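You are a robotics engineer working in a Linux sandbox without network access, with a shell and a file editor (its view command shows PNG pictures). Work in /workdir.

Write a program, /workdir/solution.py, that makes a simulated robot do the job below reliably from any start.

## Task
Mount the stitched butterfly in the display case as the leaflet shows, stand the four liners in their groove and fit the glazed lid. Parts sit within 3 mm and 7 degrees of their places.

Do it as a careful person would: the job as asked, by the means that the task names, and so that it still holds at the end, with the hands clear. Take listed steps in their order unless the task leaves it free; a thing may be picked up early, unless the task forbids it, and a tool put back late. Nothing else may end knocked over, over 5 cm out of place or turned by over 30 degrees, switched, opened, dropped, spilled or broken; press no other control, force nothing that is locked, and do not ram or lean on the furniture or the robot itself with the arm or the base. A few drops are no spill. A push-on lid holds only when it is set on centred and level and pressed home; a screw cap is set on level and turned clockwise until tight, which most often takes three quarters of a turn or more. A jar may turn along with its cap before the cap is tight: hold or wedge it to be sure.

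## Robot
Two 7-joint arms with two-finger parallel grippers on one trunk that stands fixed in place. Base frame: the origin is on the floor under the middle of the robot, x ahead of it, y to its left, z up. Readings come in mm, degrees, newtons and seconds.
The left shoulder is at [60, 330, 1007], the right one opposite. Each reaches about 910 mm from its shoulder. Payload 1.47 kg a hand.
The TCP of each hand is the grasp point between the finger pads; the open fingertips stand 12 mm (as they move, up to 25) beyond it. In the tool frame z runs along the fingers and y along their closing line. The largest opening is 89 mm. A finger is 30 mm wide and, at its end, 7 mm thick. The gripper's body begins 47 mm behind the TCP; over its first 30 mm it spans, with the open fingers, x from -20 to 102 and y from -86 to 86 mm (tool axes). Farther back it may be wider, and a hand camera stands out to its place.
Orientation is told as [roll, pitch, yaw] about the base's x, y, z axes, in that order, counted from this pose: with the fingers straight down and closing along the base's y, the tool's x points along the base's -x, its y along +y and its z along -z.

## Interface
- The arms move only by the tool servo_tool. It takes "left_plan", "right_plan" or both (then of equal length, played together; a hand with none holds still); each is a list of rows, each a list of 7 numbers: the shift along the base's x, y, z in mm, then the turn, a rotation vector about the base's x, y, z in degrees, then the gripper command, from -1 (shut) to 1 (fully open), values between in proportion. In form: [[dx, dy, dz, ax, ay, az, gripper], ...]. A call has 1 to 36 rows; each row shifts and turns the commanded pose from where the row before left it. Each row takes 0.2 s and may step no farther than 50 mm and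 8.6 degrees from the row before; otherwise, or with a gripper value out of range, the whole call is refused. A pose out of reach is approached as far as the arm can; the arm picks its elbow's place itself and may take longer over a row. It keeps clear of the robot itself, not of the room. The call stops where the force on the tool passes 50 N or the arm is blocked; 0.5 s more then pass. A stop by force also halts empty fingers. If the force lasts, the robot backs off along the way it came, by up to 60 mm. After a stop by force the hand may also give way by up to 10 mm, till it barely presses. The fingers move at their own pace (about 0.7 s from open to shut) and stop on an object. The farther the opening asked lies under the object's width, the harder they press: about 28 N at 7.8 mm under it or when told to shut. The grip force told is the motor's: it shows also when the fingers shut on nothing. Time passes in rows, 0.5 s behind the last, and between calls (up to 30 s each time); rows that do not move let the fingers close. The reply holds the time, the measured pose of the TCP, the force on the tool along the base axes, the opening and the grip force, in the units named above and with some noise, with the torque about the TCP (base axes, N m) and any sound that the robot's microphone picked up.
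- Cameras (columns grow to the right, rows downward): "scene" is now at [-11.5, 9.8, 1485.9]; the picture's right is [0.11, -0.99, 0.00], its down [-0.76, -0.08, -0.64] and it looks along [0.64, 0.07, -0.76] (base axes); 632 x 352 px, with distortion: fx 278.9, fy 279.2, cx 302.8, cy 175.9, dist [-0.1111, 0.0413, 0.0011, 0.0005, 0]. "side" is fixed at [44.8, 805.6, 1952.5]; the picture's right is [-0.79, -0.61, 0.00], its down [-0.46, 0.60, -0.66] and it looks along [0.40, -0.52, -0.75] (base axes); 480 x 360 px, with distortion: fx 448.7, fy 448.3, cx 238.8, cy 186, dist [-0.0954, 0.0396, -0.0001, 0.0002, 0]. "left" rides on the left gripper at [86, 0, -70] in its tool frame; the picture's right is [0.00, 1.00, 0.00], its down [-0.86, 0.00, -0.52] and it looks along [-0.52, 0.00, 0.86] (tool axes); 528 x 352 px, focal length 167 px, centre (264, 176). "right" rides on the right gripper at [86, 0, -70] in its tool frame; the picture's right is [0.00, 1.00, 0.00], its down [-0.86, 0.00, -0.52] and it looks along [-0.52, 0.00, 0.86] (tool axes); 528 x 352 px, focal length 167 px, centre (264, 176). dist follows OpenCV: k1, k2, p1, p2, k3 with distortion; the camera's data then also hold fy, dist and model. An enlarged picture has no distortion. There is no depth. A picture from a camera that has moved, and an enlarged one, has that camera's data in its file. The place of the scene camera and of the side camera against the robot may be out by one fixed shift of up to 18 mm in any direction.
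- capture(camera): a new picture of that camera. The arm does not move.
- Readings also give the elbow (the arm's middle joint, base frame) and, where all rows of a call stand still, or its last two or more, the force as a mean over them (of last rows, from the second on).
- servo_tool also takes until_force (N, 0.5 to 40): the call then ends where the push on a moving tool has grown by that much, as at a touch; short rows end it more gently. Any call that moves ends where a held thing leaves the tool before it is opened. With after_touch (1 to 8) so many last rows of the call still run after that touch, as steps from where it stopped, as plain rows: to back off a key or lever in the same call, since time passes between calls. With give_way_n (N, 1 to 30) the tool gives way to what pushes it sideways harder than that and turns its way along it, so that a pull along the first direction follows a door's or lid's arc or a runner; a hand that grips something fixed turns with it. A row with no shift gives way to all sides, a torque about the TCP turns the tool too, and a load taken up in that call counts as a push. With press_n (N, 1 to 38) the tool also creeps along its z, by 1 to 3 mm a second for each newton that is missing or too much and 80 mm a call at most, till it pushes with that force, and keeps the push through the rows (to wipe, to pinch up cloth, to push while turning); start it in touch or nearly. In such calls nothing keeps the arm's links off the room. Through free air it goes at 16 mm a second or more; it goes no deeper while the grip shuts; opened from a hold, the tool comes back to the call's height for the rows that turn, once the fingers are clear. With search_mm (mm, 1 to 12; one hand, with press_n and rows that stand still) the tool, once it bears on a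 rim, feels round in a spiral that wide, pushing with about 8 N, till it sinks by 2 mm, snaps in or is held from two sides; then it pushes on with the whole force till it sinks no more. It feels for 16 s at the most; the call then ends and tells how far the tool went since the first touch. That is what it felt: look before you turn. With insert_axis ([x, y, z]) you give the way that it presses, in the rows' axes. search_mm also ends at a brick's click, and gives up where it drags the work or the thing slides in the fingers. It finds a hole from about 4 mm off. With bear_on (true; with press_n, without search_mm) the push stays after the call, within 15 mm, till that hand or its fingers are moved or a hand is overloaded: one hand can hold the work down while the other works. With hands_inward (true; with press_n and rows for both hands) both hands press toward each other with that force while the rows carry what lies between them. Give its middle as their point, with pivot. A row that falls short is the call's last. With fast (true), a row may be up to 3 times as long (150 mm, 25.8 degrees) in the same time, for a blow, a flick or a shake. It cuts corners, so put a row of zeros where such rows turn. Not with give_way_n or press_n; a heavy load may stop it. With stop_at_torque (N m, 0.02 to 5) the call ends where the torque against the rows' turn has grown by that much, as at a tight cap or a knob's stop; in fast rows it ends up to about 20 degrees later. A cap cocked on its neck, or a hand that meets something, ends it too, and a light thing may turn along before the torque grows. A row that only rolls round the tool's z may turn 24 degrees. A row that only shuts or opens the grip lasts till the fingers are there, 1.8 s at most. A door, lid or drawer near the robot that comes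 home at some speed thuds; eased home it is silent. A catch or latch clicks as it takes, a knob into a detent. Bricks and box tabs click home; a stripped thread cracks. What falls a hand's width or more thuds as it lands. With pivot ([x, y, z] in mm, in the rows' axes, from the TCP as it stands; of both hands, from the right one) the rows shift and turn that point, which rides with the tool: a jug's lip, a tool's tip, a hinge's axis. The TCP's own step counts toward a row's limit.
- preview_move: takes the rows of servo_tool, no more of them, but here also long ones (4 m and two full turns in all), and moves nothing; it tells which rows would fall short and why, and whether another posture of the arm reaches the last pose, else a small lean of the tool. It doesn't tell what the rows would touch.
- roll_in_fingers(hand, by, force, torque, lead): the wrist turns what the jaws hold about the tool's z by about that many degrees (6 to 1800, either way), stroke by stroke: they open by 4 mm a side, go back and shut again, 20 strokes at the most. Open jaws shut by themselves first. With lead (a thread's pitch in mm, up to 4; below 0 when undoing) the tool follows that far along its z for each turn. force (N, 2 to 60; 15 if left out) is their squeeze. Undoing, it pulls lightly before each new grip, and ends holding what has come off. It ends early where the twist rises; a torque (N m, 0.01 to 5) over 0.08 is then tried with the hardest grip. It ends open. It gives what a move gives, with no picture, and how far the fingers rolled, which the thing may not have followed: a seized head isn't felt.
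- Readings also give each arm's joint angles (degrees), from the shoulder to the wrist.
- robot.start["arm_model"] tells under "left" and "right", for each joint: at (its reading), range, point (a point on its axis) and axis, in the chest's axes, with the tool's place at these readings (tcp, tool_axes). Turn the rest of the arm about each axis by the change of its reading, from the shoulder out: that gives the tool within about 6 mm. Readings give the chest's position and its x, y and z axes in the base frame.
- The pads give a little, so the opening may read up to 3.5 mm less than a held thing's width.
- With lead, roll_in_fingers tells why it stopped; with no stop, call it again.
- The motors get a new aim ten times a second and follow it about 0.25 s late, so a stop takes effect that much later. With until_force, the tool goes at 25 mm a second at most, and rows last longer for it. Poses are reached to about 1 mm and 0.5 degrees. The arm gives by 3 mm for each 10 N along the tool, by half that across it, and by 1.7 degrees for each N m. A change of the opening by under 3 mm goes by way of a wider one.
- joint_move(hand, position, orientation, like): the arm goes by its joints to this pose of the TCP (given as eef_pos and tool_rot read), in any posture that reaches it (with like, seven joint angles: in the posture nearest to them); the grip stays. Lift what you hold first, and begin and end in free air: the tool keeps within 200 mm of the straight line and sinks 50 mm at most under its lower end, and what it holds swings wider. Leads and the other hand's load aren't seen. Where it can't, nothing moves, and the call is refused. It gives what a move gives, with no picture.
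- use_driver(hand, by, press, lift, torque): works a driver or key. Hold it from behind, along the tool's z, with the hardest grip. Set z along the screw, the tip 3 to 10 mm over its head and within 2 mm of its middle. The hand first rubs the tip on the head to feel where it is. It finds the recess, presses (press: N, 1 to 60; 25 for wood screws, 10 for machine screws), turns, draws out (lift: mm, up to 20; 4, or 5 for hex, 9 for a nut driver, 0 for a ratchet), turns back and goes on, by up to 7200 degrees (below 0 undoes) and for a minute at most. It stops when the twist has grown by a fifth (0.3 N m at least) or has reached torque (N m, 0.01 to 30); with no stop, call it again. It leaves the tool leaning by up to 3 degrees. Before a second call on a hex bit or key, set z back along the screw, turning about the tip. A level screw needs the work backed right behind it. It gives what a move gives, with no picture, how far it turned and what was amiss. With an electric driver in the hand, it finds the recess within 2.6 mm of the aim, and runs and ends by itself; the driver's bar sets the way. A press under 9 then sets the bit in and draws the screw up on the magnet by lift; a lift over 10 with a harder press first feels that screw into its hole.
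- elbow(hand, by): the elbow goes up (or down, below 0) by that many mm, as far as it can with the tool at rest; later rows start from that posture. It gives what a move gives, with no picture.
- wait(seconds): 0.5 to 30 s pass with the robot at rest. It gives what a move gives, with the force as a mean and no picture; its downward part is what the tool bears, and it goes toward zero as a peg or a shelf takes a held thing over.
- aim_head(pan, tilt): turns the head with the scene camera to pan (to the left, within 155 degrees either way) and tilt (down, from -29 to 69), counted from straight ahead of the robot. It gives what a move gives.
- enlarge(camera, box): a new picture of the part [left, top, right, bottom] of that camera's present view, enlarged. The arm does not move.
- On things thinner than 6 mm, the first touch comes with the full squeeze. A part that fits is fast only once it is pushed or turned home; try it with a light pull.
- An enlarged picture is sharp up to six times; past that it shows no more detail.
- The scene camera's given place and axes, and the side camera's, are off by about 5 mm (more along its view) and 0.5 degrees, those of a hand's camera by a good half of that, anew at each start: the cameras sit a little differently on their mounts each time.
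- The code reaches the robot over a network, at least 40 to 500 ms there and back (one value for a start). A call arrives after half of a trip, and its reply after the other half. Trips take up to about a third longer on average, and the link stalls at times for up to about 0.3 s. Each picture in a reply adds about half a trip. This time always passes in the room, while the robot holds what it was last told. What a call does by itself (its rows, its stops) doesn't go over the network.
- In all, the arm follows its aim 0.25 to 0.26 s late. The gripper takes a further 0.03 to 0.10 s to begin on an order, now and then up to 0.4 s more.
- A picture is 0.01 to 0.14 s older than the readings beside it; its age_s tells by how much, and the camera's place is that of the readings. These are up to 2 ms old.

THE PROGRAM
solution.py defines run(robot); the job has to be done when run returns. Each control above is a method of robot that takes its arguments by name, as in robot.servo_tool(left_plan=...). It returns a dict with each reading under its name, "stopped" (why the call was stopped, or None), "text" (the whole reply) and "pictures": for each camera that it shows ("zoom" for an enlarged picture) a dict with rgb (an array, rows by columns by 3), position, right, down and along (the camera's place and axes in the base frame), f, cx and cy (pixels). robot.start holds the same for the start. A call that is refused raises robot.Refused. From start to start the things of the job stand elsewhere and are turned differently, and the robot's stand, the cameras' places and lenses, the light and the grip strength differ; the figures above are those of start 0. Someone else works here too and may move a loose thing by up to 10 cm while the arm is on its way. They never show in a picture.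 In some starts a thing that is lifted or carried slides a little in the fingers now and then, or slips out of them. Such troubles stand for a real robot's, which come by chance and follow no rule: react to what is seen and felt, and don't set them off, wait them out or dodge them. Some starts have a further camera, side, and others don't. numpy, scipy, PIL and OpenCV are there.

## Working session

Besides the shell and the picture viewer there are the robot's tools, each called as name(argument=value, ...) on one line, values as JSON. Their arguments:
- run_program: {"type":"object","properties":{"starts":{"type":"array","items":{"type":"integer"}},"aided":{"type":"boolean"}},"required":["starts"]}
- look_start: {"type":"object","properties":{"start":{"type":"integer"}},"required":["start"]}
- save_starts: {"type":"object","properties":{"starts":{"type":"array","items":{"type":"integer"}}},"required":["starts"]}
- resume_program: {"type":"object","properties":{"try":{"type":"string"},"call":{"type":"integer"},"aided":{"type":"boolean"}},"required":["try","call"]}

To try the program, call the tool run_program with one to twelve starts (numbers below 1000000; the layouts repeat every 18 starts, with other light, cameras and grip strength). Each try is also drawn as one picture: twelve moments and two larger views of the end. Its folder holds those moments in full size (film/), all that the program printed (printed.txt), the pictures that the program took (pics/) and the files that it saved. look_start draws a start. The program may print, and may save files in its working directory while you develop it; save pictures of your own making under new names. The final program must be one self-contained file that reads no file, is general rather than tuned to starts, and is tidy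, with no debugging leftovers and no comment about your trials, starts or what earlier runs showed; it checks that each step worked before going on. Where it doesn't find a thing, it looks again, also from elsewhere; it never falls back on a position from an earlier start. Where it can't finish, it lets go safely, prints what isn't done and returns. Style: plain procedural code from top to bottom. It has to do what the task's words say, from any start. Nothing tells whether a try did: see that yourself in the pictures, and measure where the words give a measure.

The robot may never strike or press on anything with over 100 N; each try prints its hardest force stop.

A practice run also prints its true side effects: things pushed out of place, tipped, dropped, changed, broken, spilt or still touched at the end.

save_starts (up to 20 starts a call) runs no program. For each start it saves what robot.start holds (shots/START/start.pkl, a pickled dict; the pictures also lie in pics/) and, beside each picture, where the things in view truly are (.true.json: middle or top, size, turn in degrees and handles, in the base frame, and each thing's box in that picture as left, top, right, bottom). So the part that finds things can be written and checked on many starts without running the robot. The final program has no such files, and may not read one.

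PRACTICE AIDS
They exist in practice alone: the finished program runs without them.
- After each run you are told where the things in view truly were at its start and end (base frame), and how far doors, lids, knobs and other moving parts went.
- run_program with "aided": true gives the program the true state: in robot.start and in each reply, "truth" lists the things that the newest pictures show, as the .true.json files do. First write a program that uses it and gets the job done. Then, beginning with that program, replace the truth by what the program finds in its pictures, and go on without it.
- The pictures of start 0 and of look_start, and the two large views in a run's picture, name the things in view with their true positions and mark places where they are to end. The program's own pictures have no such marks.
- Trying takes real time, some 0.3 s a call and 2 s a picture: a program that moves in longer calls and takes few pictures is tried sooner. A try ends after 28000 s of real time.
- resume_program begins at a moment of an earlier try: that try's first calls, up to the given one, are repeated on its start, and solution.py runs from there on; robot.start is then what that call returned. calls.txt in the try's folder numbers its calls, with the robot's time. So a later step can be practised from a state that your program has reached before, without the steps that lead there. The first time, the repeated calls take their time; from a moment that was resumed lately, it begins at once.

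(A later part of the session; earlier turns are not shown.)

```bash
cd /workdir/runs; for s in 1 3 5; do grep -h "RESULT" 011_start$s/log.txt | cut -c1-260; done; for s in 1 3 5 8; do grep -A1 "< sight_in" 011_start$s/log.txt | grep -v "^--" | paste - - | cut -c1-150; done; sed -n '/> slide case/,$p' 011_start8/log.txt | cut -c1-330 | head -30;  grep -h TEXT 011_start3/log.txt | cut -c1-300 | head -5
```

```text
[92] RESULT force20 (0, 0) before [ 0.08  0.58  9.26 -0.1   0.13 -0.07] after [0.44 1.53 0.52] seen [-0.14 -0.07  0.7  -0.   -0.22  0.29] case moved [-0.26  0.41 -0.12]
[102] RESULT force20 (0, 0.8) before [-0.1   1.07  9.08  0.32  0.01 -0.08] after [0.75 1.61 0.59] seen [ 0.21  0.32  0.93  0.03 -0.22  0.08] case moved [-0.14  0.53 -0.11]
[110] RESULT force20 (0, -0.8) before [ 0.16 -0.95  9.65  0.02 -0.24 -0.12] after [ 1.07 -0.81  0.46] seen [ 0.36  0.27  0.64 -0.04 -0.28  0.44] case moved [-0.38 -1.97 -0.42]
[122] RESULT force20 (0.8, 0) before [ 1.46 -0.51  8.83  0.25  0.06 -0.25] after [1.31 0.8  0.63] seen [-0.13 -0.02  1.21 -0.24  0.18  0.26] case moved [ 0.65 -0.14 -0.26]
[130] RESULT force20 (-0.8, 0) before [-0.95  0.15  9.4   0.29 -0.21 -0.26] after [-0.28  0.87  0.8 ] seen [ 0.01  0.19  0.72  0.08 -0.41 -0.03] case moved [-0.92 -0.67 -0.37]
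[139] RESULT force20 (0.9, 1.3) before [ 0.89  1.55  9.17 -0.39  0.4  -0.32] after [1.75 2.05 1.04] seen [-0.01 -0.04  1.34 -0.33  0.3  -0.18] case moved [0.94 1.35 0.05]
[151] RESULT force20 (-0.9, -1.3) before [-0.4  -1.22  9.43 -0.17 -0.01  0.02] after [ 0.32 -0.05  0.9 ] seen [ 0.24  0.12  1.2  -0.13 -0.57  0.16] case moved [-0.68 -1.18 -0.09]
[159] RESULT force20 (1.5, -0.5) before [ 1.65 -0.75  9.83  0.02  0.12 -0.07] after [ 1.5  -0.26  0.61] seen [-0.1   0.12  0.92  0.19 -0.42  0.16] case moved [ 0.6  -1.07 -0.23]
[170] RESULT force20 (0, 2.2) before [ 0.08  2.09 10.05  0.2   0.2   0.11] after [1.68 4.13 7.43] seen [-0.17  0.77  7.43 -0.27  0.6  -0.09] case moved [1.   2.09 0.25]
[81] RESULT search (0, 0) before [-0.1   0.1   9.26 -0.05 -0.21  0.05] after [ 1.11 -1.76  1.5 ] seen [ 0.48  0.4   1.34 -0.35  0.21 -0.03] case moved [ 2.17 -1.33  0.03]
[90] RESULT search (0, 0.8) before [-0.01  0.98  9.39 -0.27 -0.15 -0.08] after [ 1.62 -0.22  1.5 ] seen [ 0.36  0.71  1.12 -0.3   0.28  0.44] case moved [ 3.01 -0.42 -0.06]
[99] RESULT search (0, -0.8) before [ 0.35 -0.88  9.34 -0.26 -0.26 -0.07] after [-3.22 -4.02  1.15] seen [ 0.1   0.86  1.54 -0.3   0.07  0.68] case moved [-1.64 -4.35 -0.75]
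[109] RESULT search (0.8, 0) before [ 0.72  0.1   9.39 -0.3  -0.41  0.14] after [-2.13 -0.56  1.19] seen [ 0.39  0.72  1.21 -0.2   0.17  0.51] case moved [-0.8  -0.48 -0.23]
[116] RESULT search (-0.8, 0) before [-1.11 -0.06  9.45 -0.23 -0.21 -0.11] after [-4.31 -0.08  1.24] seen [-0.    0.78  1.3  -0.46 -0.3   0.52] case moved [-2.68 -0.55 -1.07]
[126] RESULT search (0.9, 1.3) before [ 0.88  1.43  9.52 -0.21 -0.11  0.15] after [-3.91  0.23  1.22] seen [ 0.23  0.6   1.34 -0.45  0.08  0.64] case moved [-2.19 -0.09 -0.29]
[138] RESULT search (-0.9, -1.3) before [-0.59 -0.79  8.89  0.08  0.19  0.08] after [-0.42 -1.73  1.22] seen [ 0.15  0.82  1.44 -0.32 -0.02  0.23] case moved [ 1.18 -1.69 -0.06]
[146] RESULT search (1.5, -0.5) before [ 1.51 -0.26  9.17 -0.12 -0.17 -0.2 ] after [-2.16 -2.52  0.86] seen [-0.21  0.34  1.18 -0.07  0.01  0.5 ] case moved [-0.14 -2.26 -0.63]
[158] RESULT search (0, 2.2) before [ 0.42  2.76 10.13 -0.02  0.   -0.05] after [ 3.09 -0.76  1.26] seen [ 0.5   0.67  1.34 -0.16  0.12  0.08] case moved [ 4.17 -0.65  0.07]
[96] RESULT give (0, 0) before [-0.04  0.09  9.42  0.22  0.26  0.1 ] after [-1.12 -1.26  0.52] seen [-0.61 -0.27  0.57  0.22 -0.02 -0.14] case moved [-2.25 -2.12  0.2 ]
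[103] RESULT give (0, 0.8) before [ 0.01  0.89  9.97  0.12 -0.08 -0.01] after [-0.72 -0.17  0.52] seen [-0.43 -0.48  0.34 -0.3  -0.17 -0.07] case moved [-2.27 -0.87  0.01]
[110] RESULT give (0, -0.8) before [-0.26 -0.79  8.8  -0.03 -0.13 -0.15] after [-1.43 -2.35  0.48] seen [-0.44 -0.55  0.49 -0.06  0.11 -0.1 ] case moved [-2.4  -2.96 -0.1 ]
[122] RESULT give (0.8, 0) before [ 0.62 -0.26  9.44 -0.1  -0.28 -0.22] after [ 0.38 -1.01  0.34] seen [-0.7  -0.47  0.45 -0.02 -0.24 -0.33] case moved [-0.99 -2.12  0.1 ]
[129] RESULT give (-0.8, 0) before [-0.51  0.06  9.22 -0.14  0.17  0.23] after [-1.21 -0.24  0.41] seen [-0.92 -0.49  0.49  0.02  0.03  0.19] case moved [-2.26 -1.31  0.06]
[136] RESULT give (0.9, 1.3) before [ 0.7   1.3   9.89 -0.17  0.19  0.01] after [0.73 0.94 0.49] seen [-0.82 -0.45  0.51  0.    0.07  0.02] case moved [-0.5  -0.24  0.02]
[147] RESULT give (-0.9, -1.3) before [-0.59 -1.26  9.87  0.34  0.07  0.  ] after [-1.33 -2.1   0.57] seen [-0.79 -0.23  0.51  0.4  -0.08 -0.33] case moved [-2.44 -3.21  0.33]
[155] RESULT give (1.5, -0.5) before [ 1.6  -0.73  9.88 -0.31 -0.02  0.29] after [ 1.16 -1.27  0.67] seen [-0.93 -0.53  0.42 -0.32 -0.1  -0.16] case moved [ 0.13 -2.17  0.44]
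[162] RESULT give (0, 2.2) before [-0.07  2.33  9.74  0.16 -0.1  -0.1 ] after [-0.59  0.39  6.84] seen [-1.16 -0.17  6.75  0.15  0.16 -0.15] case moved [-1.14 -0.67 -0.  ]
[15]   < sight_in True 	[15]   [ 0.59  0.19 -4.56  0.02  0.14 -0.01] (616.5,-308.0,739.4|-80.5,0.0)
[65]   < sight_in True 	[65]   [-1.31  0.37  1.98  0.07  0.14  0.75] (555.2,-75.8,738.9|-89.4,0.0)
[68]   < sight_in True 	[68]   [ 5.75  1.97 -2.17  0.04  0.21  0.37] (555.2,-75.8,738.9|-89.4,0.0)
[15]   < sight_in True 	[15]   [ 1.57  1.28  0.64 -0.15  0.11 -0.39] (599.7,-340.1,739.6|-108.9,0.0)
[59]   < sight_in True 	[59]   [-2.4   2.68 -1.08  0.11 -0.18  0.03] (575.6,-51.3,738.8|-90.1,0.0)
[62]   < sight_in True 	[62]   [-8.53  0.02 -5.44  0.15 -0.01  0.24] (575.6,-51.3,738.8|-90.1,0.0)
[15]   < sight_in True 	[15]   [ 1.11  2.66  2.63 -0.04 -0.17  0.01] (475.7,-319.3,739.4|-16.5,0.0)
[72]   < sight_in True 	[72]   [1.03 1.55 1.53 0.06 0.28 0.14] (530.3,-102.0,739.2|-89.5,0.0)
[75]   < sight_in True 	[75]   [10.27  5.27  5.1   0.15 -0.3   0.29] (530.3,-102.0,739.2|-89.5,0.0)
[15]   < sight_in True 	[15]   [ 0.13 -1.45  0.47  0.04  0.24 -0.02] (538.5,-251.2,739.5|-110.6,0.0)
[40]  > slide case [right] [(-50.0,-75.0,46.8|90.0,0.0),(0.0,-75.0,46.8|90.0,0.0),(50.0,-75.0,46.8|90.0,0.0)] 10 32 [(669.3,-8.2,739.5|-87.0,0.0),(594.3,-8.2,739.5|-87.0,0.0)]
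[40]   > take_hold case right (-50.0,-75.0,46.8|90.0,0.0) 10 32
[41]      . r 9 [116.4 272.9 -36.3] g23  (557.2,-52.7,837.1|2.0,0.3) F [0.5, -1.1, -0.5] M [0.04, 0.0, 0.03] w 22.7 0.0 J [41, 81, -83, 32, -100, -94, 98] right hand out of reach, approached as far as the arm can: row 5 (row 5: joint 6 at its end (1 is at the shoulder); short by 22.0 mm and 0.0 degrees)
[42]      fit case [42] (679.7,-0.0,739.5|-87.0,0.0) d [-0.14  0.44  0.    0.    0.   -0.01] share 0.89
[42]      fit case [42] (679.7,-0.0,739.5|-87.0,0.0) d [ 0. -0.  0.  0.  0.  0.] share 0.89
[43]      . r 17 [ 45.   98.7 -35.9] g23  (558.1,-50.3,837.5|2.0,0.2) F [-0.4, -0.3, -0.3] M [0.05, 0.01, 0.0] w 22.7 0.0 J [39, 81, -84, 27, -98, -94, 100] right hand out of reach, approached as far as the arm can: row 1 (row 1: joint 6 at its end (1 is at the shoulder); short by 6.0 mm and 0.0 degrees)
[44]      . r 16 [ 44.1  96.3 -36.3] g23  (558.4,-49.6,836.9|1.9,0.5) F [0.1, 0.3, 0.5] M [0.01, -0.01, 0.0] w 22.7 0.0 J [42, 81, -85, 32, -97, -94, 98] right hand out of reach, approached as far as the arm can: row 1 (row 1: joint 6 at its end (1 is at the shoulder); short by 8.0 mm and 0.0 degrees)
[45]      . r 16 [ 43.8  95.6 -35.7] g23  (558.2,-47.5,836.6|2.0,0.4) F [0.5, 0.2, -0.7] M [-0.04, 0.01, -0.01] w 22.7 0.0 J [38, 82, -85, 24, -97, -94, 102] right hand out of reach, approached as far as the arm can: row 1 (row 1: joint 6 at its end (1 is at the shoulder); short by 6.0 mm and 0.0 degrees)
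[46]      . r 16 [ 44.   93.5 -35.4] g23  (558.4,-46.2,836.5|2.0,0.7) F [0.3, 0.8, -1.0] M [0.0, -0.03, 0.01] w 22.7 0.1 J [38, 82, -85, 24, -97, -94, 102] right hand out of reach, approached as far as the arm can: row 1 (row 1: joint 6 at its end (1 is at the shoulder); short by 7.0 mm and 0.0 degrees)
[47]      . r 16 [ 43.8  92.2 -35.3] g23  (558.0,-45.5,835.6|2.0,0.7) F [-0.1, -0.3, 0.3] M [0.02, -0.03, 0.01] w 22.7 0.2 J [39, 82, -85, 24, -97, -94, 102] right hand out of reach, approached as far as the arm can: row 1 (row 1: joint 6 at its end (1 is at the shoulder); short by 7.0 mm and 0.0 degrees)
[48]      . r 16 [ 44.2  91.5 -34.4] g23  (557.8,-44.3,835.6|2.0,0.8) F [0.1, 0.5, -0.8] M [-0.05, -0.03, -0.02] w 22.7 0.0 J [39, 82, -85, 25, -97, -94, 102] right hand out of reach, approached as far as the arm can: row 1 (row 1: joint 6 at its end (1 is at the shoulder); short by 8.0 mm and 0.0 degrees)
[49]      . r 30 [ 44.4  90.3 -49.4] g23 {'until_force': 5} (557.1,-37.4,831.4|2.1,1.3) F [-0.4, 0.4, -0.6] M [-0.01, -0.03, -0.01] w 22.7 0.0 J [40, 82, -86, 26, -95, -93, 102] right hand out of reach, approached as far as the arm can: row 6 (row 6: joint 6 at its end (1 is at the shoulder); short by 5.0 mm and 0.0 degrees)
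[50]      . r 3 [0. 0. 0.] g1  (557.0,-37.3,831.3|2.2,1.3) F [0.3, 0.3, 0.7] M [0.01, 0.0, 0.03] w 0.1 18.7 J [40, 82, -86, 26, -95, -93, 102]
[51]      . r 3 [0. 0. 0.] g20  (557.0,-37.3,831.3|2.2,1.3) F [-0.4, 0.0, 1.4] M [-0.03, -0.01, -0.01] w 19.7 0.1 J [40, 82, -86, 26, -95, -93, 102]
[52]      . r 2 [ 0.  0. 30.] g20  (556.1,-38.7,853.9|2.2,1.7) F [-0.3, -0.4, 0.7] M [0.01, 0.0, 0.02] w 19.7 0.1 J [40, 80, -85, 26, -97, -95, 102] right hand out of reach, approached as far as the arm can: row 2 (row 2: joint 6 at its end (1 is at the shoulder); short by 8.0 mm and 0.0 degrees)
[52]   < take_hold False 
[52]   > find_large case right [679.71  -0.03 739.46]
[53]      . r 16 [54.4 38.8 55.6] g89  (602.9,-1.6,903.1|-80.3,22.7) F [0.9, -0.7, 0.2] M [-0.05, -0.01, 0.02] w 88.6 0.1 J [58, 76, -95, 51, -95, -79, 175] right hand out of reach, approached as far as the arm can: row 14 (row 14: joint 7 at its end (1 is at the shoulder); short by 4.0 mm and 4.0 degrees)
[54]      fit case [54] (679.0,-0.4,739.5|-87.0,0.0) d [-0.02 -4.74  0.    0.    0.   -1.98] share 0.97
[54]      fit case [54] (679.0,-0.4,739.5|-87.0,0.0) d [-0. -0.  0.  0.  0.  0.] share 0.97
[54]   < find_large (679.0,-0.4,739.5|-87.0,0.0) 
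[54]   > take_hold case right (-50.0,-75.0,46.8|90.0,0.0) 10 32
[55]      . r 16 [ -1.4  47.2 -97.9] g23  (601.5,7.0,888.5|-62.4,17.7) F [0.1, 0.0, -0.3] M [0.0, -0.02, 0.0] w 22.7 0.0 J [45, 77, -89, 31, -93, -83, 166] right hand out of reach, approached as far as the arm can: row 4 (row 4: the arm is stretched; short by 6.0 mm and 6.0 degrees)
[56]      fit case [56] (679.3,-0.5,739.5|-87.0,0.0) d [ 0.13  0.31  0.    0.    0.   -0.05] share 0.99
[56]      fit case [56] (679.3,-0.5,739.5|-87.0,0.0) d [-0. -0.  0.  0.  0. -0.] share 0.99
[57]      . r 28 [  0.3  38.5 -87.3] g23  (599.5,8.2,884.6|-59.9,17.1) F [-0.5, 0.2, -0.7] M [0.03, 0.02, 0.0] w 22.7 0.1 J [44, 77, -89, 30, -92, -84, 164] right hand out of reach, approached as far as the arm can: row 2 (row 2: the arm is stretched; short by 4.0 mm and 3.0 degrees)
[58]      . r 27 [  2.3  37.3 -83.4] g23  (589.8,7.8,868.9|-50.3,14.6) F [-1.0, -0.1, -0.8] M [-0.01, 0.01, -0.05] w 22.7 0.0 J [43, 79, -89, 28, -90, -85, 154] right hand out of reach, approached as far as the arm can: row 9 (row 9: the arm is stretched; short by 3.0 mm and 2.0 degrees)
[59]      . r 24 [ 12.   37.7 -67.7] g23  (588.5,7.4,866.9|-48.9,14.3) F [0.0, -0.2, 0.4] M [-0.02, -0.05, 0.02] w 22.7 0.0 J [42, 79, -88, 27, -89, -86, 153] right hand out of reach, approached as far as the arm can: row 2 (row 2: the arm is stretched; short by 4.0 mm and 2.0 degrees)
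[60]      . r 23 [ 13.3  38.1 -65.7] g23  (586.9,7.2,864.7|-47.8,13.9) F [-1.0, 0.5, 0.2] M [0.01, 0.02, 0.01] w 22.7 0.0 J [42, 79, -88, 27, -89, -86, 152] right hand out of reach, approached as far as the arm can: row 2 (row 2: the arm is stretched; short by 3.0 mm and 2.0 degrees)
[61]      . r 23 [ 14.9  38.3 -63.5] g23  (585.5,7.6,863.5|-46.9,13.7) F [-0.1, 0.0, -0.3] M [-0.02, 0.01, 0.01] w 22.7 0.0 J [43, 79, -88, 29, -89, -86, 151] right hand out of reach, approached as far as the arm can: row 1 (row 1: the arm is stretched; short by 3.0 mm and 2.0 degrees)
[79] TEXT time_s: 146.9 left_eef_pos: [560.1, -78.7, 781.9] left_tool_rot: [-0.2, 0.5, -170.8] left_wrist_force: [0.1, 1.0, 1.3] left_mean force: [-0.99, 1.68, 6.58] left_moment: [-0.03, 0.03, 0.0] left_width: 34.8 left_gripper_force: 27.4 left_joint angles: [41.4, 46.4, -2.7, 80.4, 1.8, 53.0, 47.6]
[88] TEXT time_s: 157.8 left_eef_pos: [560.4, -81.8, 781.9] left_tool_rot: [-0.2, 0.6, -170.4] left_wrist_force: [0.5, 0.8, 1.2] left_mean force: [-1.02, 1.53, 6.74] left_moment: [-0.01, -0.01, -0.01] left_width: 34.8 left_gripper_force: 27.8 left_joint angles: [41.6, 46.8, -2.8, 79.6, 1.7, 53.4, 48
[97] TEXT time_s: 171.0 left_eef_pos: [556.0, -80.0, 781.5] left_tool_rot: [0.0, 0.5, -170.9] left_wrist_force: [-0.4, -0.3, 1.0] left_mean force: [-0.09, 1.52, 7.06] left_moment: [-0.02, -0.01, 0.01] left_width: 34.8 left_gripper_force: 27.3 left_joint angles: [41.5, 45.8, -2.5, 81.5, 1.7, 52.4, 47
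[107] TEXT time_s: 182.8 left_eef_pos: [555.1, -79.9, 781.4] left_tool_rot: [0.1, 0.7, -171.3] left_wrist_force: [0.9, -0.5, 1.3] left_mean force: [-0.66, 0.8, 6.81] left_moment: [-0.03, 0.02, -0.01] left_width: 34.8 left_gripper_force: 27.4 left_joint angles: [41.5, 45.5, -2.4, 82.0, 1.5, 51.9, 47.
[114] TEXT time_s: 204.9 left_eef_pos: [555.6, -76.6, 781.3] left_tool_rot: [0.7, 0.6, -172.4] left_wrist_force: [-3.6, -2.5, 8.5] left_mean force: [-0.39, 0.0, 7.7] left_moment: [0.02, 0.09, 0.02] left_width: 34.8 left_gripper_force: 27.5 left_joint angles: [40.6, 44.9, -1.6, 83.3, 1.5, 50.9, 46.1]
```

```bash
cd /workdir/src; wc -l *.py; cat 0_head.py 1_shapes.py
```

```text
   75 0_head.py
  102 1_shapes.py
  142 2_vision.py
   93 3_wings.py
  143 4_robot.py
  178 5_find.py
  236 6_job.py
  969 total
"""Mounts the butterfly in the display case, stands the liners in their groove and fits the lid.

Poses are 4x4 matrices in the base frame (mm, degrees). A thing's frame lies in the middle of its underside,
with x along its long side and z up. A hand's frame lies at the TCP, with x along the closing line,
y toward its camera and z back along the fingers.
"""
import cv2
import numpy as np
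from numpy.linalg import inv, norm
from scipy.ndimage import map_coordinates
from scipy.optimize import least_squares
from scipy.spatial.transform import Rotation

STATE = {}


# ---------------------------------------------------------------- geometry

def shift(x=0, y=0, z=0):
    pose = np.eye(4)
    pose[:3, 3] = x, y, z
    return pose


def turn(x=0, y=0, z=0):
    pose = np.eye(4)
    pose[:3, :3] = Rotation.from_rotvec([x, y, z], degrees=True).as_matrix()
    return pose


def carry(pose, points):
    return np.asarray(points, float) @ pose[:3, :3].T + pose[:3, 3]


def nudged(pose, change):
    return pose @ shift(*change[:3]) @ turn(*change[3:])


def rotvec(matrix):
    return Rotation.from_matrix(matrix[:3, :3]).as_rotvec(degrees=True)


def offset(first, second):
    """The shift and turn that lead from the first pose to the second, in the first one's axes."""
    between = inv(first) @ second
    return np.r_[between[:3, 3], rotvec(between)]


def wrapped(angle, period=360):
    return (angle + period / 2) % period - period / 2


def heading(pose):
    """The part of a pose's turn that goes about the vertical."""
    return np.degrees(np.arctan2(pose[1, 0] - pose[0, 1], pose[0, 0] + pose[1, 1]))


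def lean(pose):
    return np.degrees(np.arccos(np.clip(pose[2, 2], -1, 1)))


def upright(pose, z=None):
    return shift(pose[0, 3], pose[1, 3], pose[2, 3] if z is None else z) @ turn(z=heading(pose))


def solve(misfit, spread, noise):
    """The change that makes the misfits smallest, outliers aside; spread tells how far each unknown may be off."""
    spread = np.asarray(spread, float)
    free = np.eye(len(spread))[spread > 0] * spread

    def costs(unknown):
        error = misfit(unknown @ free) / noise
        return np.r_[np.sign(error) * np.sqrt(np.log1p(error ** 2)), unknown]
    return least_squares(costs, np.zeros(len(free)), method="lm", xtol=1e-4, ftol=1e-4).x @ free


# ---------------------------------------------------------------- the things; a shape is a list of convex solids

def box(xs, ys, zs):
    return np.array([[x, y, z] for x in xs for y in ys for z in zs], float)


def slab(length, width, low, high, x=0, y=0):
    return box((x - length / 2, x + length / 2), (y - width / 2, y + width / 2), {low, high})


def walls(length, width, thick, low, high):
    return ([slab(length, thick, low, high, y=side * (width - thick) / 2) for side in (-1, 1)]
            + [slab(thick, width, low, high, x=side * (length - thick) / 2) for side in (-1, 1)])


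def ring(radius, count=16):
    angles = np.arange(count) * 2 * np.pi / count
    return radius * np.stack([np.cos(angles), np.sin(angles), 0 * angles], 1)


def spindle(*stations):
    return np.vstack([ring(radius)[:, [0, 2, 1]] * [1, 1, 1.22] + [0, y, 28.2] for y, radius in stations])


def wing(side, colour, top, outline, eye, root, slot, grip, width):
    """A wing from the measures of the left one; side is 1 for that and -1 for its mirror image."""
    mirror = np.array([side, 1, 1])
    outline = np.c_[np.reshape(outline, (-1, 2)), np.zeros(len(outline) // 2)] * mirror
    return {"kind": "wing", "hand": "left", "colour": colour, "top": top, "outline": outline,
            "shape": [np.vstack([outline + [0, 0, top], outline + [0, 0, top - 6]]), slab(20, 12, 8, top - 6)],
            "eye": [*eye, 0] * mirror, "root": [*root, 0] * mirror, "seat": shift(side * slot[0], slot[1], FLOOR),
            "foot": slab(14, 5, 0, 0), "rim": PAD, "grip": shift(side * grip[0], grip[1], top - grip[2]) @ turn(z=side * grip[3]), "width": width}


def liner(length, row, seat, rim):
    return {"kind": "liner", "hand": "right", "top": 37, "length": length, "stand": shift(0, row, 5), "seat": seat, "rim": rim,
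            "foot": slab(length, 6, 0, 0),
            "shape": [np.vstack([slab(length, 6, 1, 36), slab(length - 2, 4, 0, 37)])],
            "strip": [np.vstack([slab(length, 6, 36, 36), slab(length - 2, 4, 37, 37)])],
            "grip": shift(z=28) @ turn(z=90), "width": 6}


FLOOR, PAD, WALL, LINED = 6, 14, 32, 43
HIND = {"colour": "orange", "top": 19, "eye": (-5.25, -7.8), "root": (17.2, 25), "slot": (-24.8, -18.8),
        "grip": (-0.9, 5.2, 7.5, -8.5), "width": 35,
        "outline": (18.5, 26, 19, 23, 13.8, -9.8, 10, -19.7, 5, -26.8, -0.8, -29.4, -6.5, -26.8, -12, -20.8,
                    -16, -12.5, -18.6, 2.2, -17.5, 11, -13.8, 17.4, 15.5, 26.5)}
FORE = {"colour": "blue", "top": 26, "eye": (-9.3, 4.8), "root": (29.9, -14.7), "slot": (-38.15, 22.65),
        "grip": (0.2, -2.7, 5.5, 48), "width": 37.5,
        "outline": (30.9, -13.1, 23.5, 1.2, 14.7, 10, 3.7, 18.2, -7.3, 22.6, -18.3, 24.5, -24.8, 23, -28.2, 16.8,
                    -12.3, -15.1, -6.2, -20.6, 0.4, -22.5, 9.2, -22.7, 19.1, -20.6, 27.9, -16.4)}
THINGS = {
    "left hind wing": wing(1, **HIND),
    "right hind wing": wing(-1, **HIND),
    "left fore wing": wing(1, **FORE),
    "right fore wing": wing(-1, **FORE),
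    "body": {"kind": "body", "hand": "left", "top": 34, "seat": shift(z=FLOOR), "rim": PAD, "grip": shift(z=23.5), "width": 10,
             "foot": slab(5, 14, 0, 0),
             "shape": [spindle((-30.1, 0.85), (-19.6, 4), (-4.3, 4.6), (0.6, 3.65)),
                       spindle((0.6, 3.65), (5.2, 4.95), (13, 4.8), (17.6, 2.8)),
                       spindle((17.6, 2.8), (21.2, 4.1), (25.2, 0.85)),
                       slab(8, 20, 8, 25), np.vstack([slab(5, 14, 1, 8), slab(3, 12, 0, 0)])]},
    "far liner": liner(169, 54, shift(0, 66.75, FLOOR), WALL),
    "near liner": liner(169, 18, shift(0, -66.75, FLOOR), WALL),
    "left liner": liner(126, -18, shift(-81.75, 0, FLOOR) @ turn(z=90), LINED),
    "right liner": liner(126, -54, shift(81.75, 0, FLOOR) @ turn(z=90), LINED),
    "lid": {"kind": "lid", "hand": "right", "top": 28, "seat": shift(z=WALL), "rim": LINED, "foot": slab(172, 142, 0, 0),
            "shape": walls(190, 160, 9, 0.5, 28), "grip": shift(0, -75.5, 17) @ turn(z=90), "width": 9,
            "pattern": ("dark", 190, 160, 10, 16)},
    "case": {"kind": "case", "pattern": ("dark", 190, 160, 10, 16),
             "shape": [np.vstack(parts) for parts in zip(walls(190.3, 160.3, 10, PAD, WALL), walls(190.3, 160.3, 16.6, PAD, PAD),
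                                                         walls(190.3, 160.3, 0.1, 0, 0))]
             + [slab(14.6, 5.6, PAD, PAD, side * x, y) for x, y in (HIND["slot"], FORE["slot"]) for side in (-1, 1)]
             + [slab(5.6, 14.6, PAD, PAD)]},
    "block": {"kind": "block", "shape": [slab(190, 132, 0, 14)], "pattern": ("brown", 190, 132, 0, 14)},
    "board": {"kind": "board", "shape": [slab(200, 180, 0, 14)], "pattern": ("brown", 200, 180, 0, 14)},
}
THINGS["body"]["pattern"] = ("plum", 48, 8, 0, 30)
for _thing in list(THINGS.values())[:4]:
    _thing["pattern"] = (_thing["colour"], 48, 28, 0, 26)


def solids(name, pose):
    return [carry(pose, solid) for solid in THINGS[name]["shape"]]


def corners(name, pose):
    return np.vstack(solids(name, pose))


def finger_length(width):
    """How far the fingertips stand beyond the TCP at this opening."""
    return np.interp(width, [0, 22, 44, 62, 89], [24.6, 25, 23.8, 20.8, 12])


def gripper(pose, width):
    tip, gap = -finger_length(width), width / 2
    half = [box((gap, gap + 6.5), (-16, 16), (tip, tip + 40)), box((gap, gap + 13), (-9, 9), (tip + 7, tip + 45)),
            np.vstack([box((gap, gap + 16), (-10, 10), [tip + 40]), box((gap + 5, gap / 1.5 + 58), (-10, 10), [tip + 70])])]
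    return [carry(pose, solid * [side, 1, 1]) for solid in half for side in (-1, 1)]
```

```bash
cd /workdir/src; cat 2_vision.py 3_wings.py
```

```text
# ---------------------------------------------------------------- pictures

def read_picture(shot, camera):
    given = shift(*shot["position"])
    given[:3, :3] = Rotation.from_matrix(np.stack([shot["right"], shot["down"], shot["along"]], 1)).as_matrix()
    rgb = cv2.GaussianBlur(shot["rgb"].astype(np.float32), (0, 0), 0.6)
    return {"given": given, "pose": nudged(given, STATE["mount"][camera]), "f": shot["f"],
            "centre": np.array([shot["cx"], shot["cy"]]) - 0.5, "rgb": rgb, "gray": rgb.mean(2), "blockers": []}


def project(pic, points):
    seen = carry(inv(pic["pose"]), points)
    return pic["centre"] + pic["f"] * seen[..., :2] / np.maximum(seen[..., 2:], 5)


def on_plane(pic, pixels, plane):
    """Where the rays through these pixels meet the plane z = 0 of a frame, in that frame."""
    camera = inv(plane) @ pic["pose"]
    rays = np.c_[(pixels - pic["centre"]) / pic["f"], np.ones(len(pixels))] @ camera[:3, :3].T
    return camera[:3, 3] - rays * camera[2, 3] / rays[:, 2:]


def plan_grid(half, step):
    """The points of a square plan view that reaches so far from a frame's origin."""
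    ticks = np.arange(-round(half / step), round(half / step) + 1) * step
    return np.stack(np.broadcast_arrays(ticks[None], -ticks[:, None], 0.0), -1)


def plan_view(pic, plane, grid):
    pixels = project(pic, carry(plane, grid)).astype(np.float32)
    return cv2.remap(pic["rgb"], pixels[..., 0], pixels[..., 1], cv2.INTER_LINEAR, borderValue=(np.nan,) * 3)


def hull(pic, solid):
    """A solid's outline in a picture: the corners' numbers, their pixels and the outward normals of the sides."""
    pixels = project(pic, solid)
    order = cv2.convexHull(pixels.astype(np.float32), returnPoints=False).ravel()
    sides = np.roll(pixels[order], -1, 0) - pixels[order]
    return order, pixels[order], sides[:, ::-1] * [1, -1] / (norm(sides, axis=1)[:, None] + 1e-9)


def outside(outline, pixels):
    _, corners, normals = outline
    return (pixels @ normals.T - (corners * normals).sum(1)).max(1)


def edge_marks(shape, pose, pic, reach, tone):
    """Looks for edges across a shape's visible outline. Tone is -1 for a dark thing, 0 where it isn't known."""
    outlines = [hull(pic, carry(pose, solid)) for solid in shape]
    points, normals, owners = [], [], []
    for number, (solid, (order, _, out)) in enumerate(zip(shape, outlines)):
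        for first, second, normal in zip(solid[order], solid[np.roll(order, -1)], out):
            count = round(0.9 * norm(second - first) ** 0.65)
            points += [first + (second - first) * (k + 1) / (count + 1) for k in range(count)]
            normals += [normal] * count
            owners += [number] * count
    points, normals = np.array(points), np.array(normals)
    pixels = project(pic, carry(pose, points))
    size = carry(inv(pic["pose"]) @ pose, points)[:, 2] / pic["f"]
    seen = (size > 0) & (pixels > 4).all(1) & (pixels < np.array(pic["gray"].shape[::-1]) - 5).all(1)
    for number, outline in enumerate(outlines):
        seen &= (outside(outline, pixels + 2 * normals) > 0) | (np.array(owners) == number)
    for solid in pic["blockers"]:
        seen &= outside(hull(pic, solid), pixels) * size > 1
    points, normals, pixels, size = points[seen], normals[seen], pixels[seen], size[seen]
    span = np.maximum(reach / size, 2.5)
    steps = np.linspace(-1, 1, 41) * span[:, None]
    inner, outer = [map_coordinates(pic["gray"], (pixels[:, None] + normals[:, None] * (steps + side)[..., None]).T[::-1],
                                    order=1, mode="nearest").T for side in (-0.8, 0.8)]
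    rise = tone * (inner - outer) if tone else np.abs(inner - outer)
    rise = np.maximum(rise, 0)
    best = (rise * (1 - 0.4 * np.linspace(-1, 1, 41) ** 2)).argmax(1)
    peak, place = [values[np.arange(len(points)), best][:, None] for values in (rise, steps)]
    weight = np.maximum(rise - 0.6 * peak, 0) * (np.abs(steps - place) < 2.5) + 1e-9
    found = pixels + normals * ((weight * steps).sum(1) / weight.sum(1))[:, None]
    sharp = (peak[:, 0] > 5) & (best > 0) & (best < 40)
    return {"points": points[sharp], "normals": normals[sharp], "found": found[sharp], "size": size[sharp],
            "sought": len(points)}


def edge_misfit(marks, pose, pic):
    return ((project(pic, carry(pose, marks["points"])) - marks["found"]) * marks["normals"]).sum(1) * marks["size"]


def fit(shape, pose, pics, spread, reach, tone=-1):
    """Draws a shape onto its edges in the pictures. Gives the pose and the share of the outline that matches."""
    for now in [r for r in (24, 16, 10, 6, 4, 2.5, 1.5, 1) if r <= reach]:
        marks = [edge_marks(shape, pose, pic, now, tone) for pic in pics]
        pose = nudged(pose, solve(lambda change: np.concatenate(
            [edge_misfit(m, nudged(pose, change), pic) for m, pic in zip(marks, pics)]), spread, now / 5))
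    hits = sum((np.abs(edge_misfit(m, pose, pic)) < 0.35 + m["size"] / 2).sum() for m, pic in zip(marks, pics))
    return pose, hits / max(20, sum(m["sought"] for m in marks))


def tint(view, white, colour):
    """How well each point of a plan view has this colour, from 0 to 1."""
    red, green, blue = np.moveaxis(np.nan_to_num(view / white, nan=0.7), 2, 0)
    warmth = (red - blue) / (red + blue + 0.05)
    amounts = {"dark": [(0.47 - np.maximum(red, blue)) / 0.15, (0.27 - np.abs(warmth)) / 0.08],
               "plum": [(0.38 - red) / 0.1, ((red - green) / (red + green + 0.02) - 0.015) / 0.04, (0.2 - warmth) / 0.08],
               "brown": [(warmth - 0.04) / 0.08, (0.68 - green) / 0.1, (red - 0.2) / 0.08],
               "orange": [(warmth - 0.33) / 0.12, (red - 0.4) / 0.15],
               "blue": [(-warmth - 0.08) / 0.12]}[colour]
    return np.clip(np.min(amounts, 0), 0, 1).astype(np.float32)


def front_edge(pic):
    """How far ahead of the robot the light table top begins."""
    points = np.stack(np.broadcast_arrays(np.arange(200.0, 700, 2)[:, None], np.arange(-520.0, 400, 10), STATE["table"]), -1)
    light = np.percentile(np.nan_to_num(plan_view(pic, shift(), points)).min(2), 80, axis=1)
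    return points[light < 0.8 * np.median(light[-40:]), 0, 0].max(initial=200)


def sightings(name, pic, around, half):
    """Rough poses of what has a thing's colour and size in a picture, the best first."""
    colour, length, width, band, height = THINGS[name]["pattern"]
    step, margin = (4, 20) if length > 100 else (2, 8)
    plane = shift(around[0], around[1], STATE["table"] + height)
    grid, small = plan_grid(half + length / 2, step), plan_grid(0.7 * length + 2 * margin, step)
    view = plan_view(pic, plane, grid)
    bright = pic["rgb"][pic["gray"] >= np.percentile(pic["gray"], 65)]
    values = tint(view, np.median(bright, 0), colour)
    headings, scores = np.arange(-180, 0, 5), []
    for angle in headings:
        local = carry(turn(z=-angle), small)[..., :2]
        beyond = np.abs(local) - [length / 2, width / 2]
        depth, end = beyond.max(2), beyond.argmax(2)
        border = (depth > 0.5 * margin) & (depth < 1.5 * margin)
        regions = [(depth < 0) & (depth > -(band or width))]
        regions += [border | (depth < -band - margin)] if band else [
            border & (end == axis) & (side * local[..., axis] > 0) for axis in (0, 1) for side in (-1, 1)]
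        own, *near = [cv2.filter2D(values, -1, np.float32(region / region.sum())) for region in regions]
        scores.append(own - (np.max(near, 0) + np.mean(near, 0)) / 2)
    on_table = (norm(grid, axis=2) < half) & (grid[..., 0] + around[0] > STATE["edge"])
    best, poses = np.max(scores, 0) * on_table, []
    while len(poses) < 4 and best.max() > 0.2:
        spot = np.unravel_index(best.argmax(), best.shape)
        poses.append(plane @ shift(*grid[spot][:2], -height) @ turn(z=headings[np.argmax([s[spot] for s in scores])]))
        best[norm(grid - grid[spot], axis=2) < 0.85 * length] = 0
    return poses


# ---------------------------------------------------------------- the stitching of the wings

def stitches(pic, face, region):
    """Distinct spots of the stitching, seen on a plane within a polygon: their pixels and their looks."""
    grid = plan_grid(48, 0.2)
    view = np.nan_to_num(plan_view(pic, face, grid)).mean(2)
    view -= cv2.GaussianBlur(view, (0, 0), 8)
    view /= np.sqrt(cv2.GaussianBlur(view ** 2, (0, 0), 12) + 16)
    mask = np.zeros(view.shape, np.uint8)
    cv2.fillConvexPoly(mask, cv2.convexHull(np.int32(region[:, :2] * [5, -5] + 240)), 255)
    spots, looks = cv2.SIFT_create(1500, enable_precise_upscale=True).detectAndCompute(
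        np.clip(128 + 45 * view, 0, 255).astype(np.uint8), mask)
    places = (np.array([[*spot.pt, 240] for spot in spots]).reshape(-1, 3) - 240) * [0.2, -0.2, 0]
    return {"places": places, "pixels": project(pic, carry(face, places)), "looks": looks}


def pair_up(first, second):
    """The numbers of the spots that are alike in two sets and agree on one flat surface."""
    if min(len(first["places"]), len(second["places"])) < 12:
        return [], []
    pairs = np.array([[best.queryIdx, best.trainIdx] for best, rival
                      in cv2.BFMatcher().knnMatch(first["looks"], second["looks"], k=2)
                      if best.distance < 0.82 * rival.distance], int).reshape(-1, 2)
    if len(pairs) < 12:
        return [], []
    _, agree = cv2.findHomography(first["places"][pairs[:, 0], :2], second["places"][pairs[:, 1], :2], cv2.RANSAC, 0.5)
    return pairs[agree.ravel() > 0].T


def surface(pics, face, region):
    """The plane of a wing's face from two pictures, or None."""
    for _ in range(2):
        first, second = [stitches(pic, face, region) for pic in pics]
        ones, twos = pair_up(first, second)
        if len(ones) < 12:
            return None
        face = nudged(face, solve(lambda change: (
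            on_plane(pics[0], first["pixels"][ones], nudged(face, change))
            - on_plane(pics[1], second["pixels"][twos], nudged(face, change)))[:, :2].ravel(), [0, 0, 30, 60, 60, 0], 0.4))
    return face


def read_wing(pic, face, names):
    """Tells which wing lies on this plane, by its eye and the fan of its stitches. Gives its name and pose, or None."""
    grid = plan_grid(80, 0.2)
    gray = np.nan_to_num(plan_view(pic, face, grid)).min(2)
    radius = norm(plan_grid(6.2, 0.2), axis=2)
    likeness = cv2.matchTemplate(gray[200:-200, 200:-200], np.float32((radius > 2.25) & (radius < 4.7)), cv2.TM_CCOEFF_NORMED)
    spot = np.array(np.unravel_index(likeness.argmax(), likeness.shape)) + 200 + len(radius) // 2
    eye, share = fit([ring(4.7)], face @ shift(*grid[tuple(spot)]), [pic], [1, 1, 0, 0, 0, 0], 1, tone=1)
    if likeness.max() < 0.55 or share < 0.6:
        return None
    gray = np.nan_to_num(plan_view(pic, eye, plan_grid(50, 0.2))).mean(2)
    slope = cv2.Scharr(gray, -1, 1, 0) - 1j * cv2.Scharr(gray, -1, 0, 1)
    real, imaginary, power = [cv2.GaussianBlur(part, (0, 0), 4) for part in ((slope ** 2).real, (slope ** 2).imag, np.abs(slope) ** 2)]
    grain = -(real + 1j * imaginary) / (power + 0.05 * np.median(power[150:350, 150:350]) + 100)
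    angles, options = np.radians(np.arange(0, 360, 0.2)), []
    for name in names:
        thing = THINGS[name]
        polygon = np.float32(thing["outline"][:, :2])
        points = np.array([point for point in plan_grid(30, 1.5).reshape(-1, 3)
                           if cv2.pointPolygonTest(polygon, tuple(point[:2]), True) > 2 and norm(point - thing["eye"]) > 8])
        fan = (points - thing["root"]) @ [1, 1j, 0]
        places = np.outer(np.exp(1j * angles), (points - thing["eye"]) @ [1, 1j, 0])
        seen = map_coordinates(grain, [250 - 5 * places.imag, 250 + 5 * places.real], order=1)
        agree = (seen * np.conj(np.outer(np.exp(1j * angles), fan / np.abs(fan)) ** 2)).real.mean(1)
        options.append((agree.max(), name, np.degrees(angles[agree.argmax()])))
    agree, name, angle = max(options)
    thing = THINGS[name]
    return (name, eye @ turn(z=angle) @ shift(*-thing["eye"][:2], -thing["top"])) if agree > 0.58 else None


def learn_wing(name, pose, pic):
    STATE["stitches"][name] = stitches(pic, pose @ shift(z=THINGS[name]["top"]), THINGS[name]["outline"] * 0.93)


def follow_wing(name, pose, pic):
    """The pose of a wing whose stitching has been learnt, from one picture; None if it isn't near this pose."""
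    known, thing = STATE["stitches"][name], THINGS[name]
    for region in (ring(45), thing["outline"]):
        face = pose @ shift(z=thing["top"])
        seen = stitches(pic, face, region)
        ones, twos = pair_up(known, seen)
        if len(ones) < 15:
            return None
        size = norm(face[:3, 3] - pic["pose"][:3, 3]) / pic["f"]
        for noise in (10, 0.2):
            face = nudged(face, solve(lambda change: size * (project(pic, carry(nudged(face, change), known["places"][ones]))
                                                             - seen["pixels"][twos]).ravel(), [30] * 6, noise))
        pose = face @ shift(z=-thing["top"])
    return pose
```

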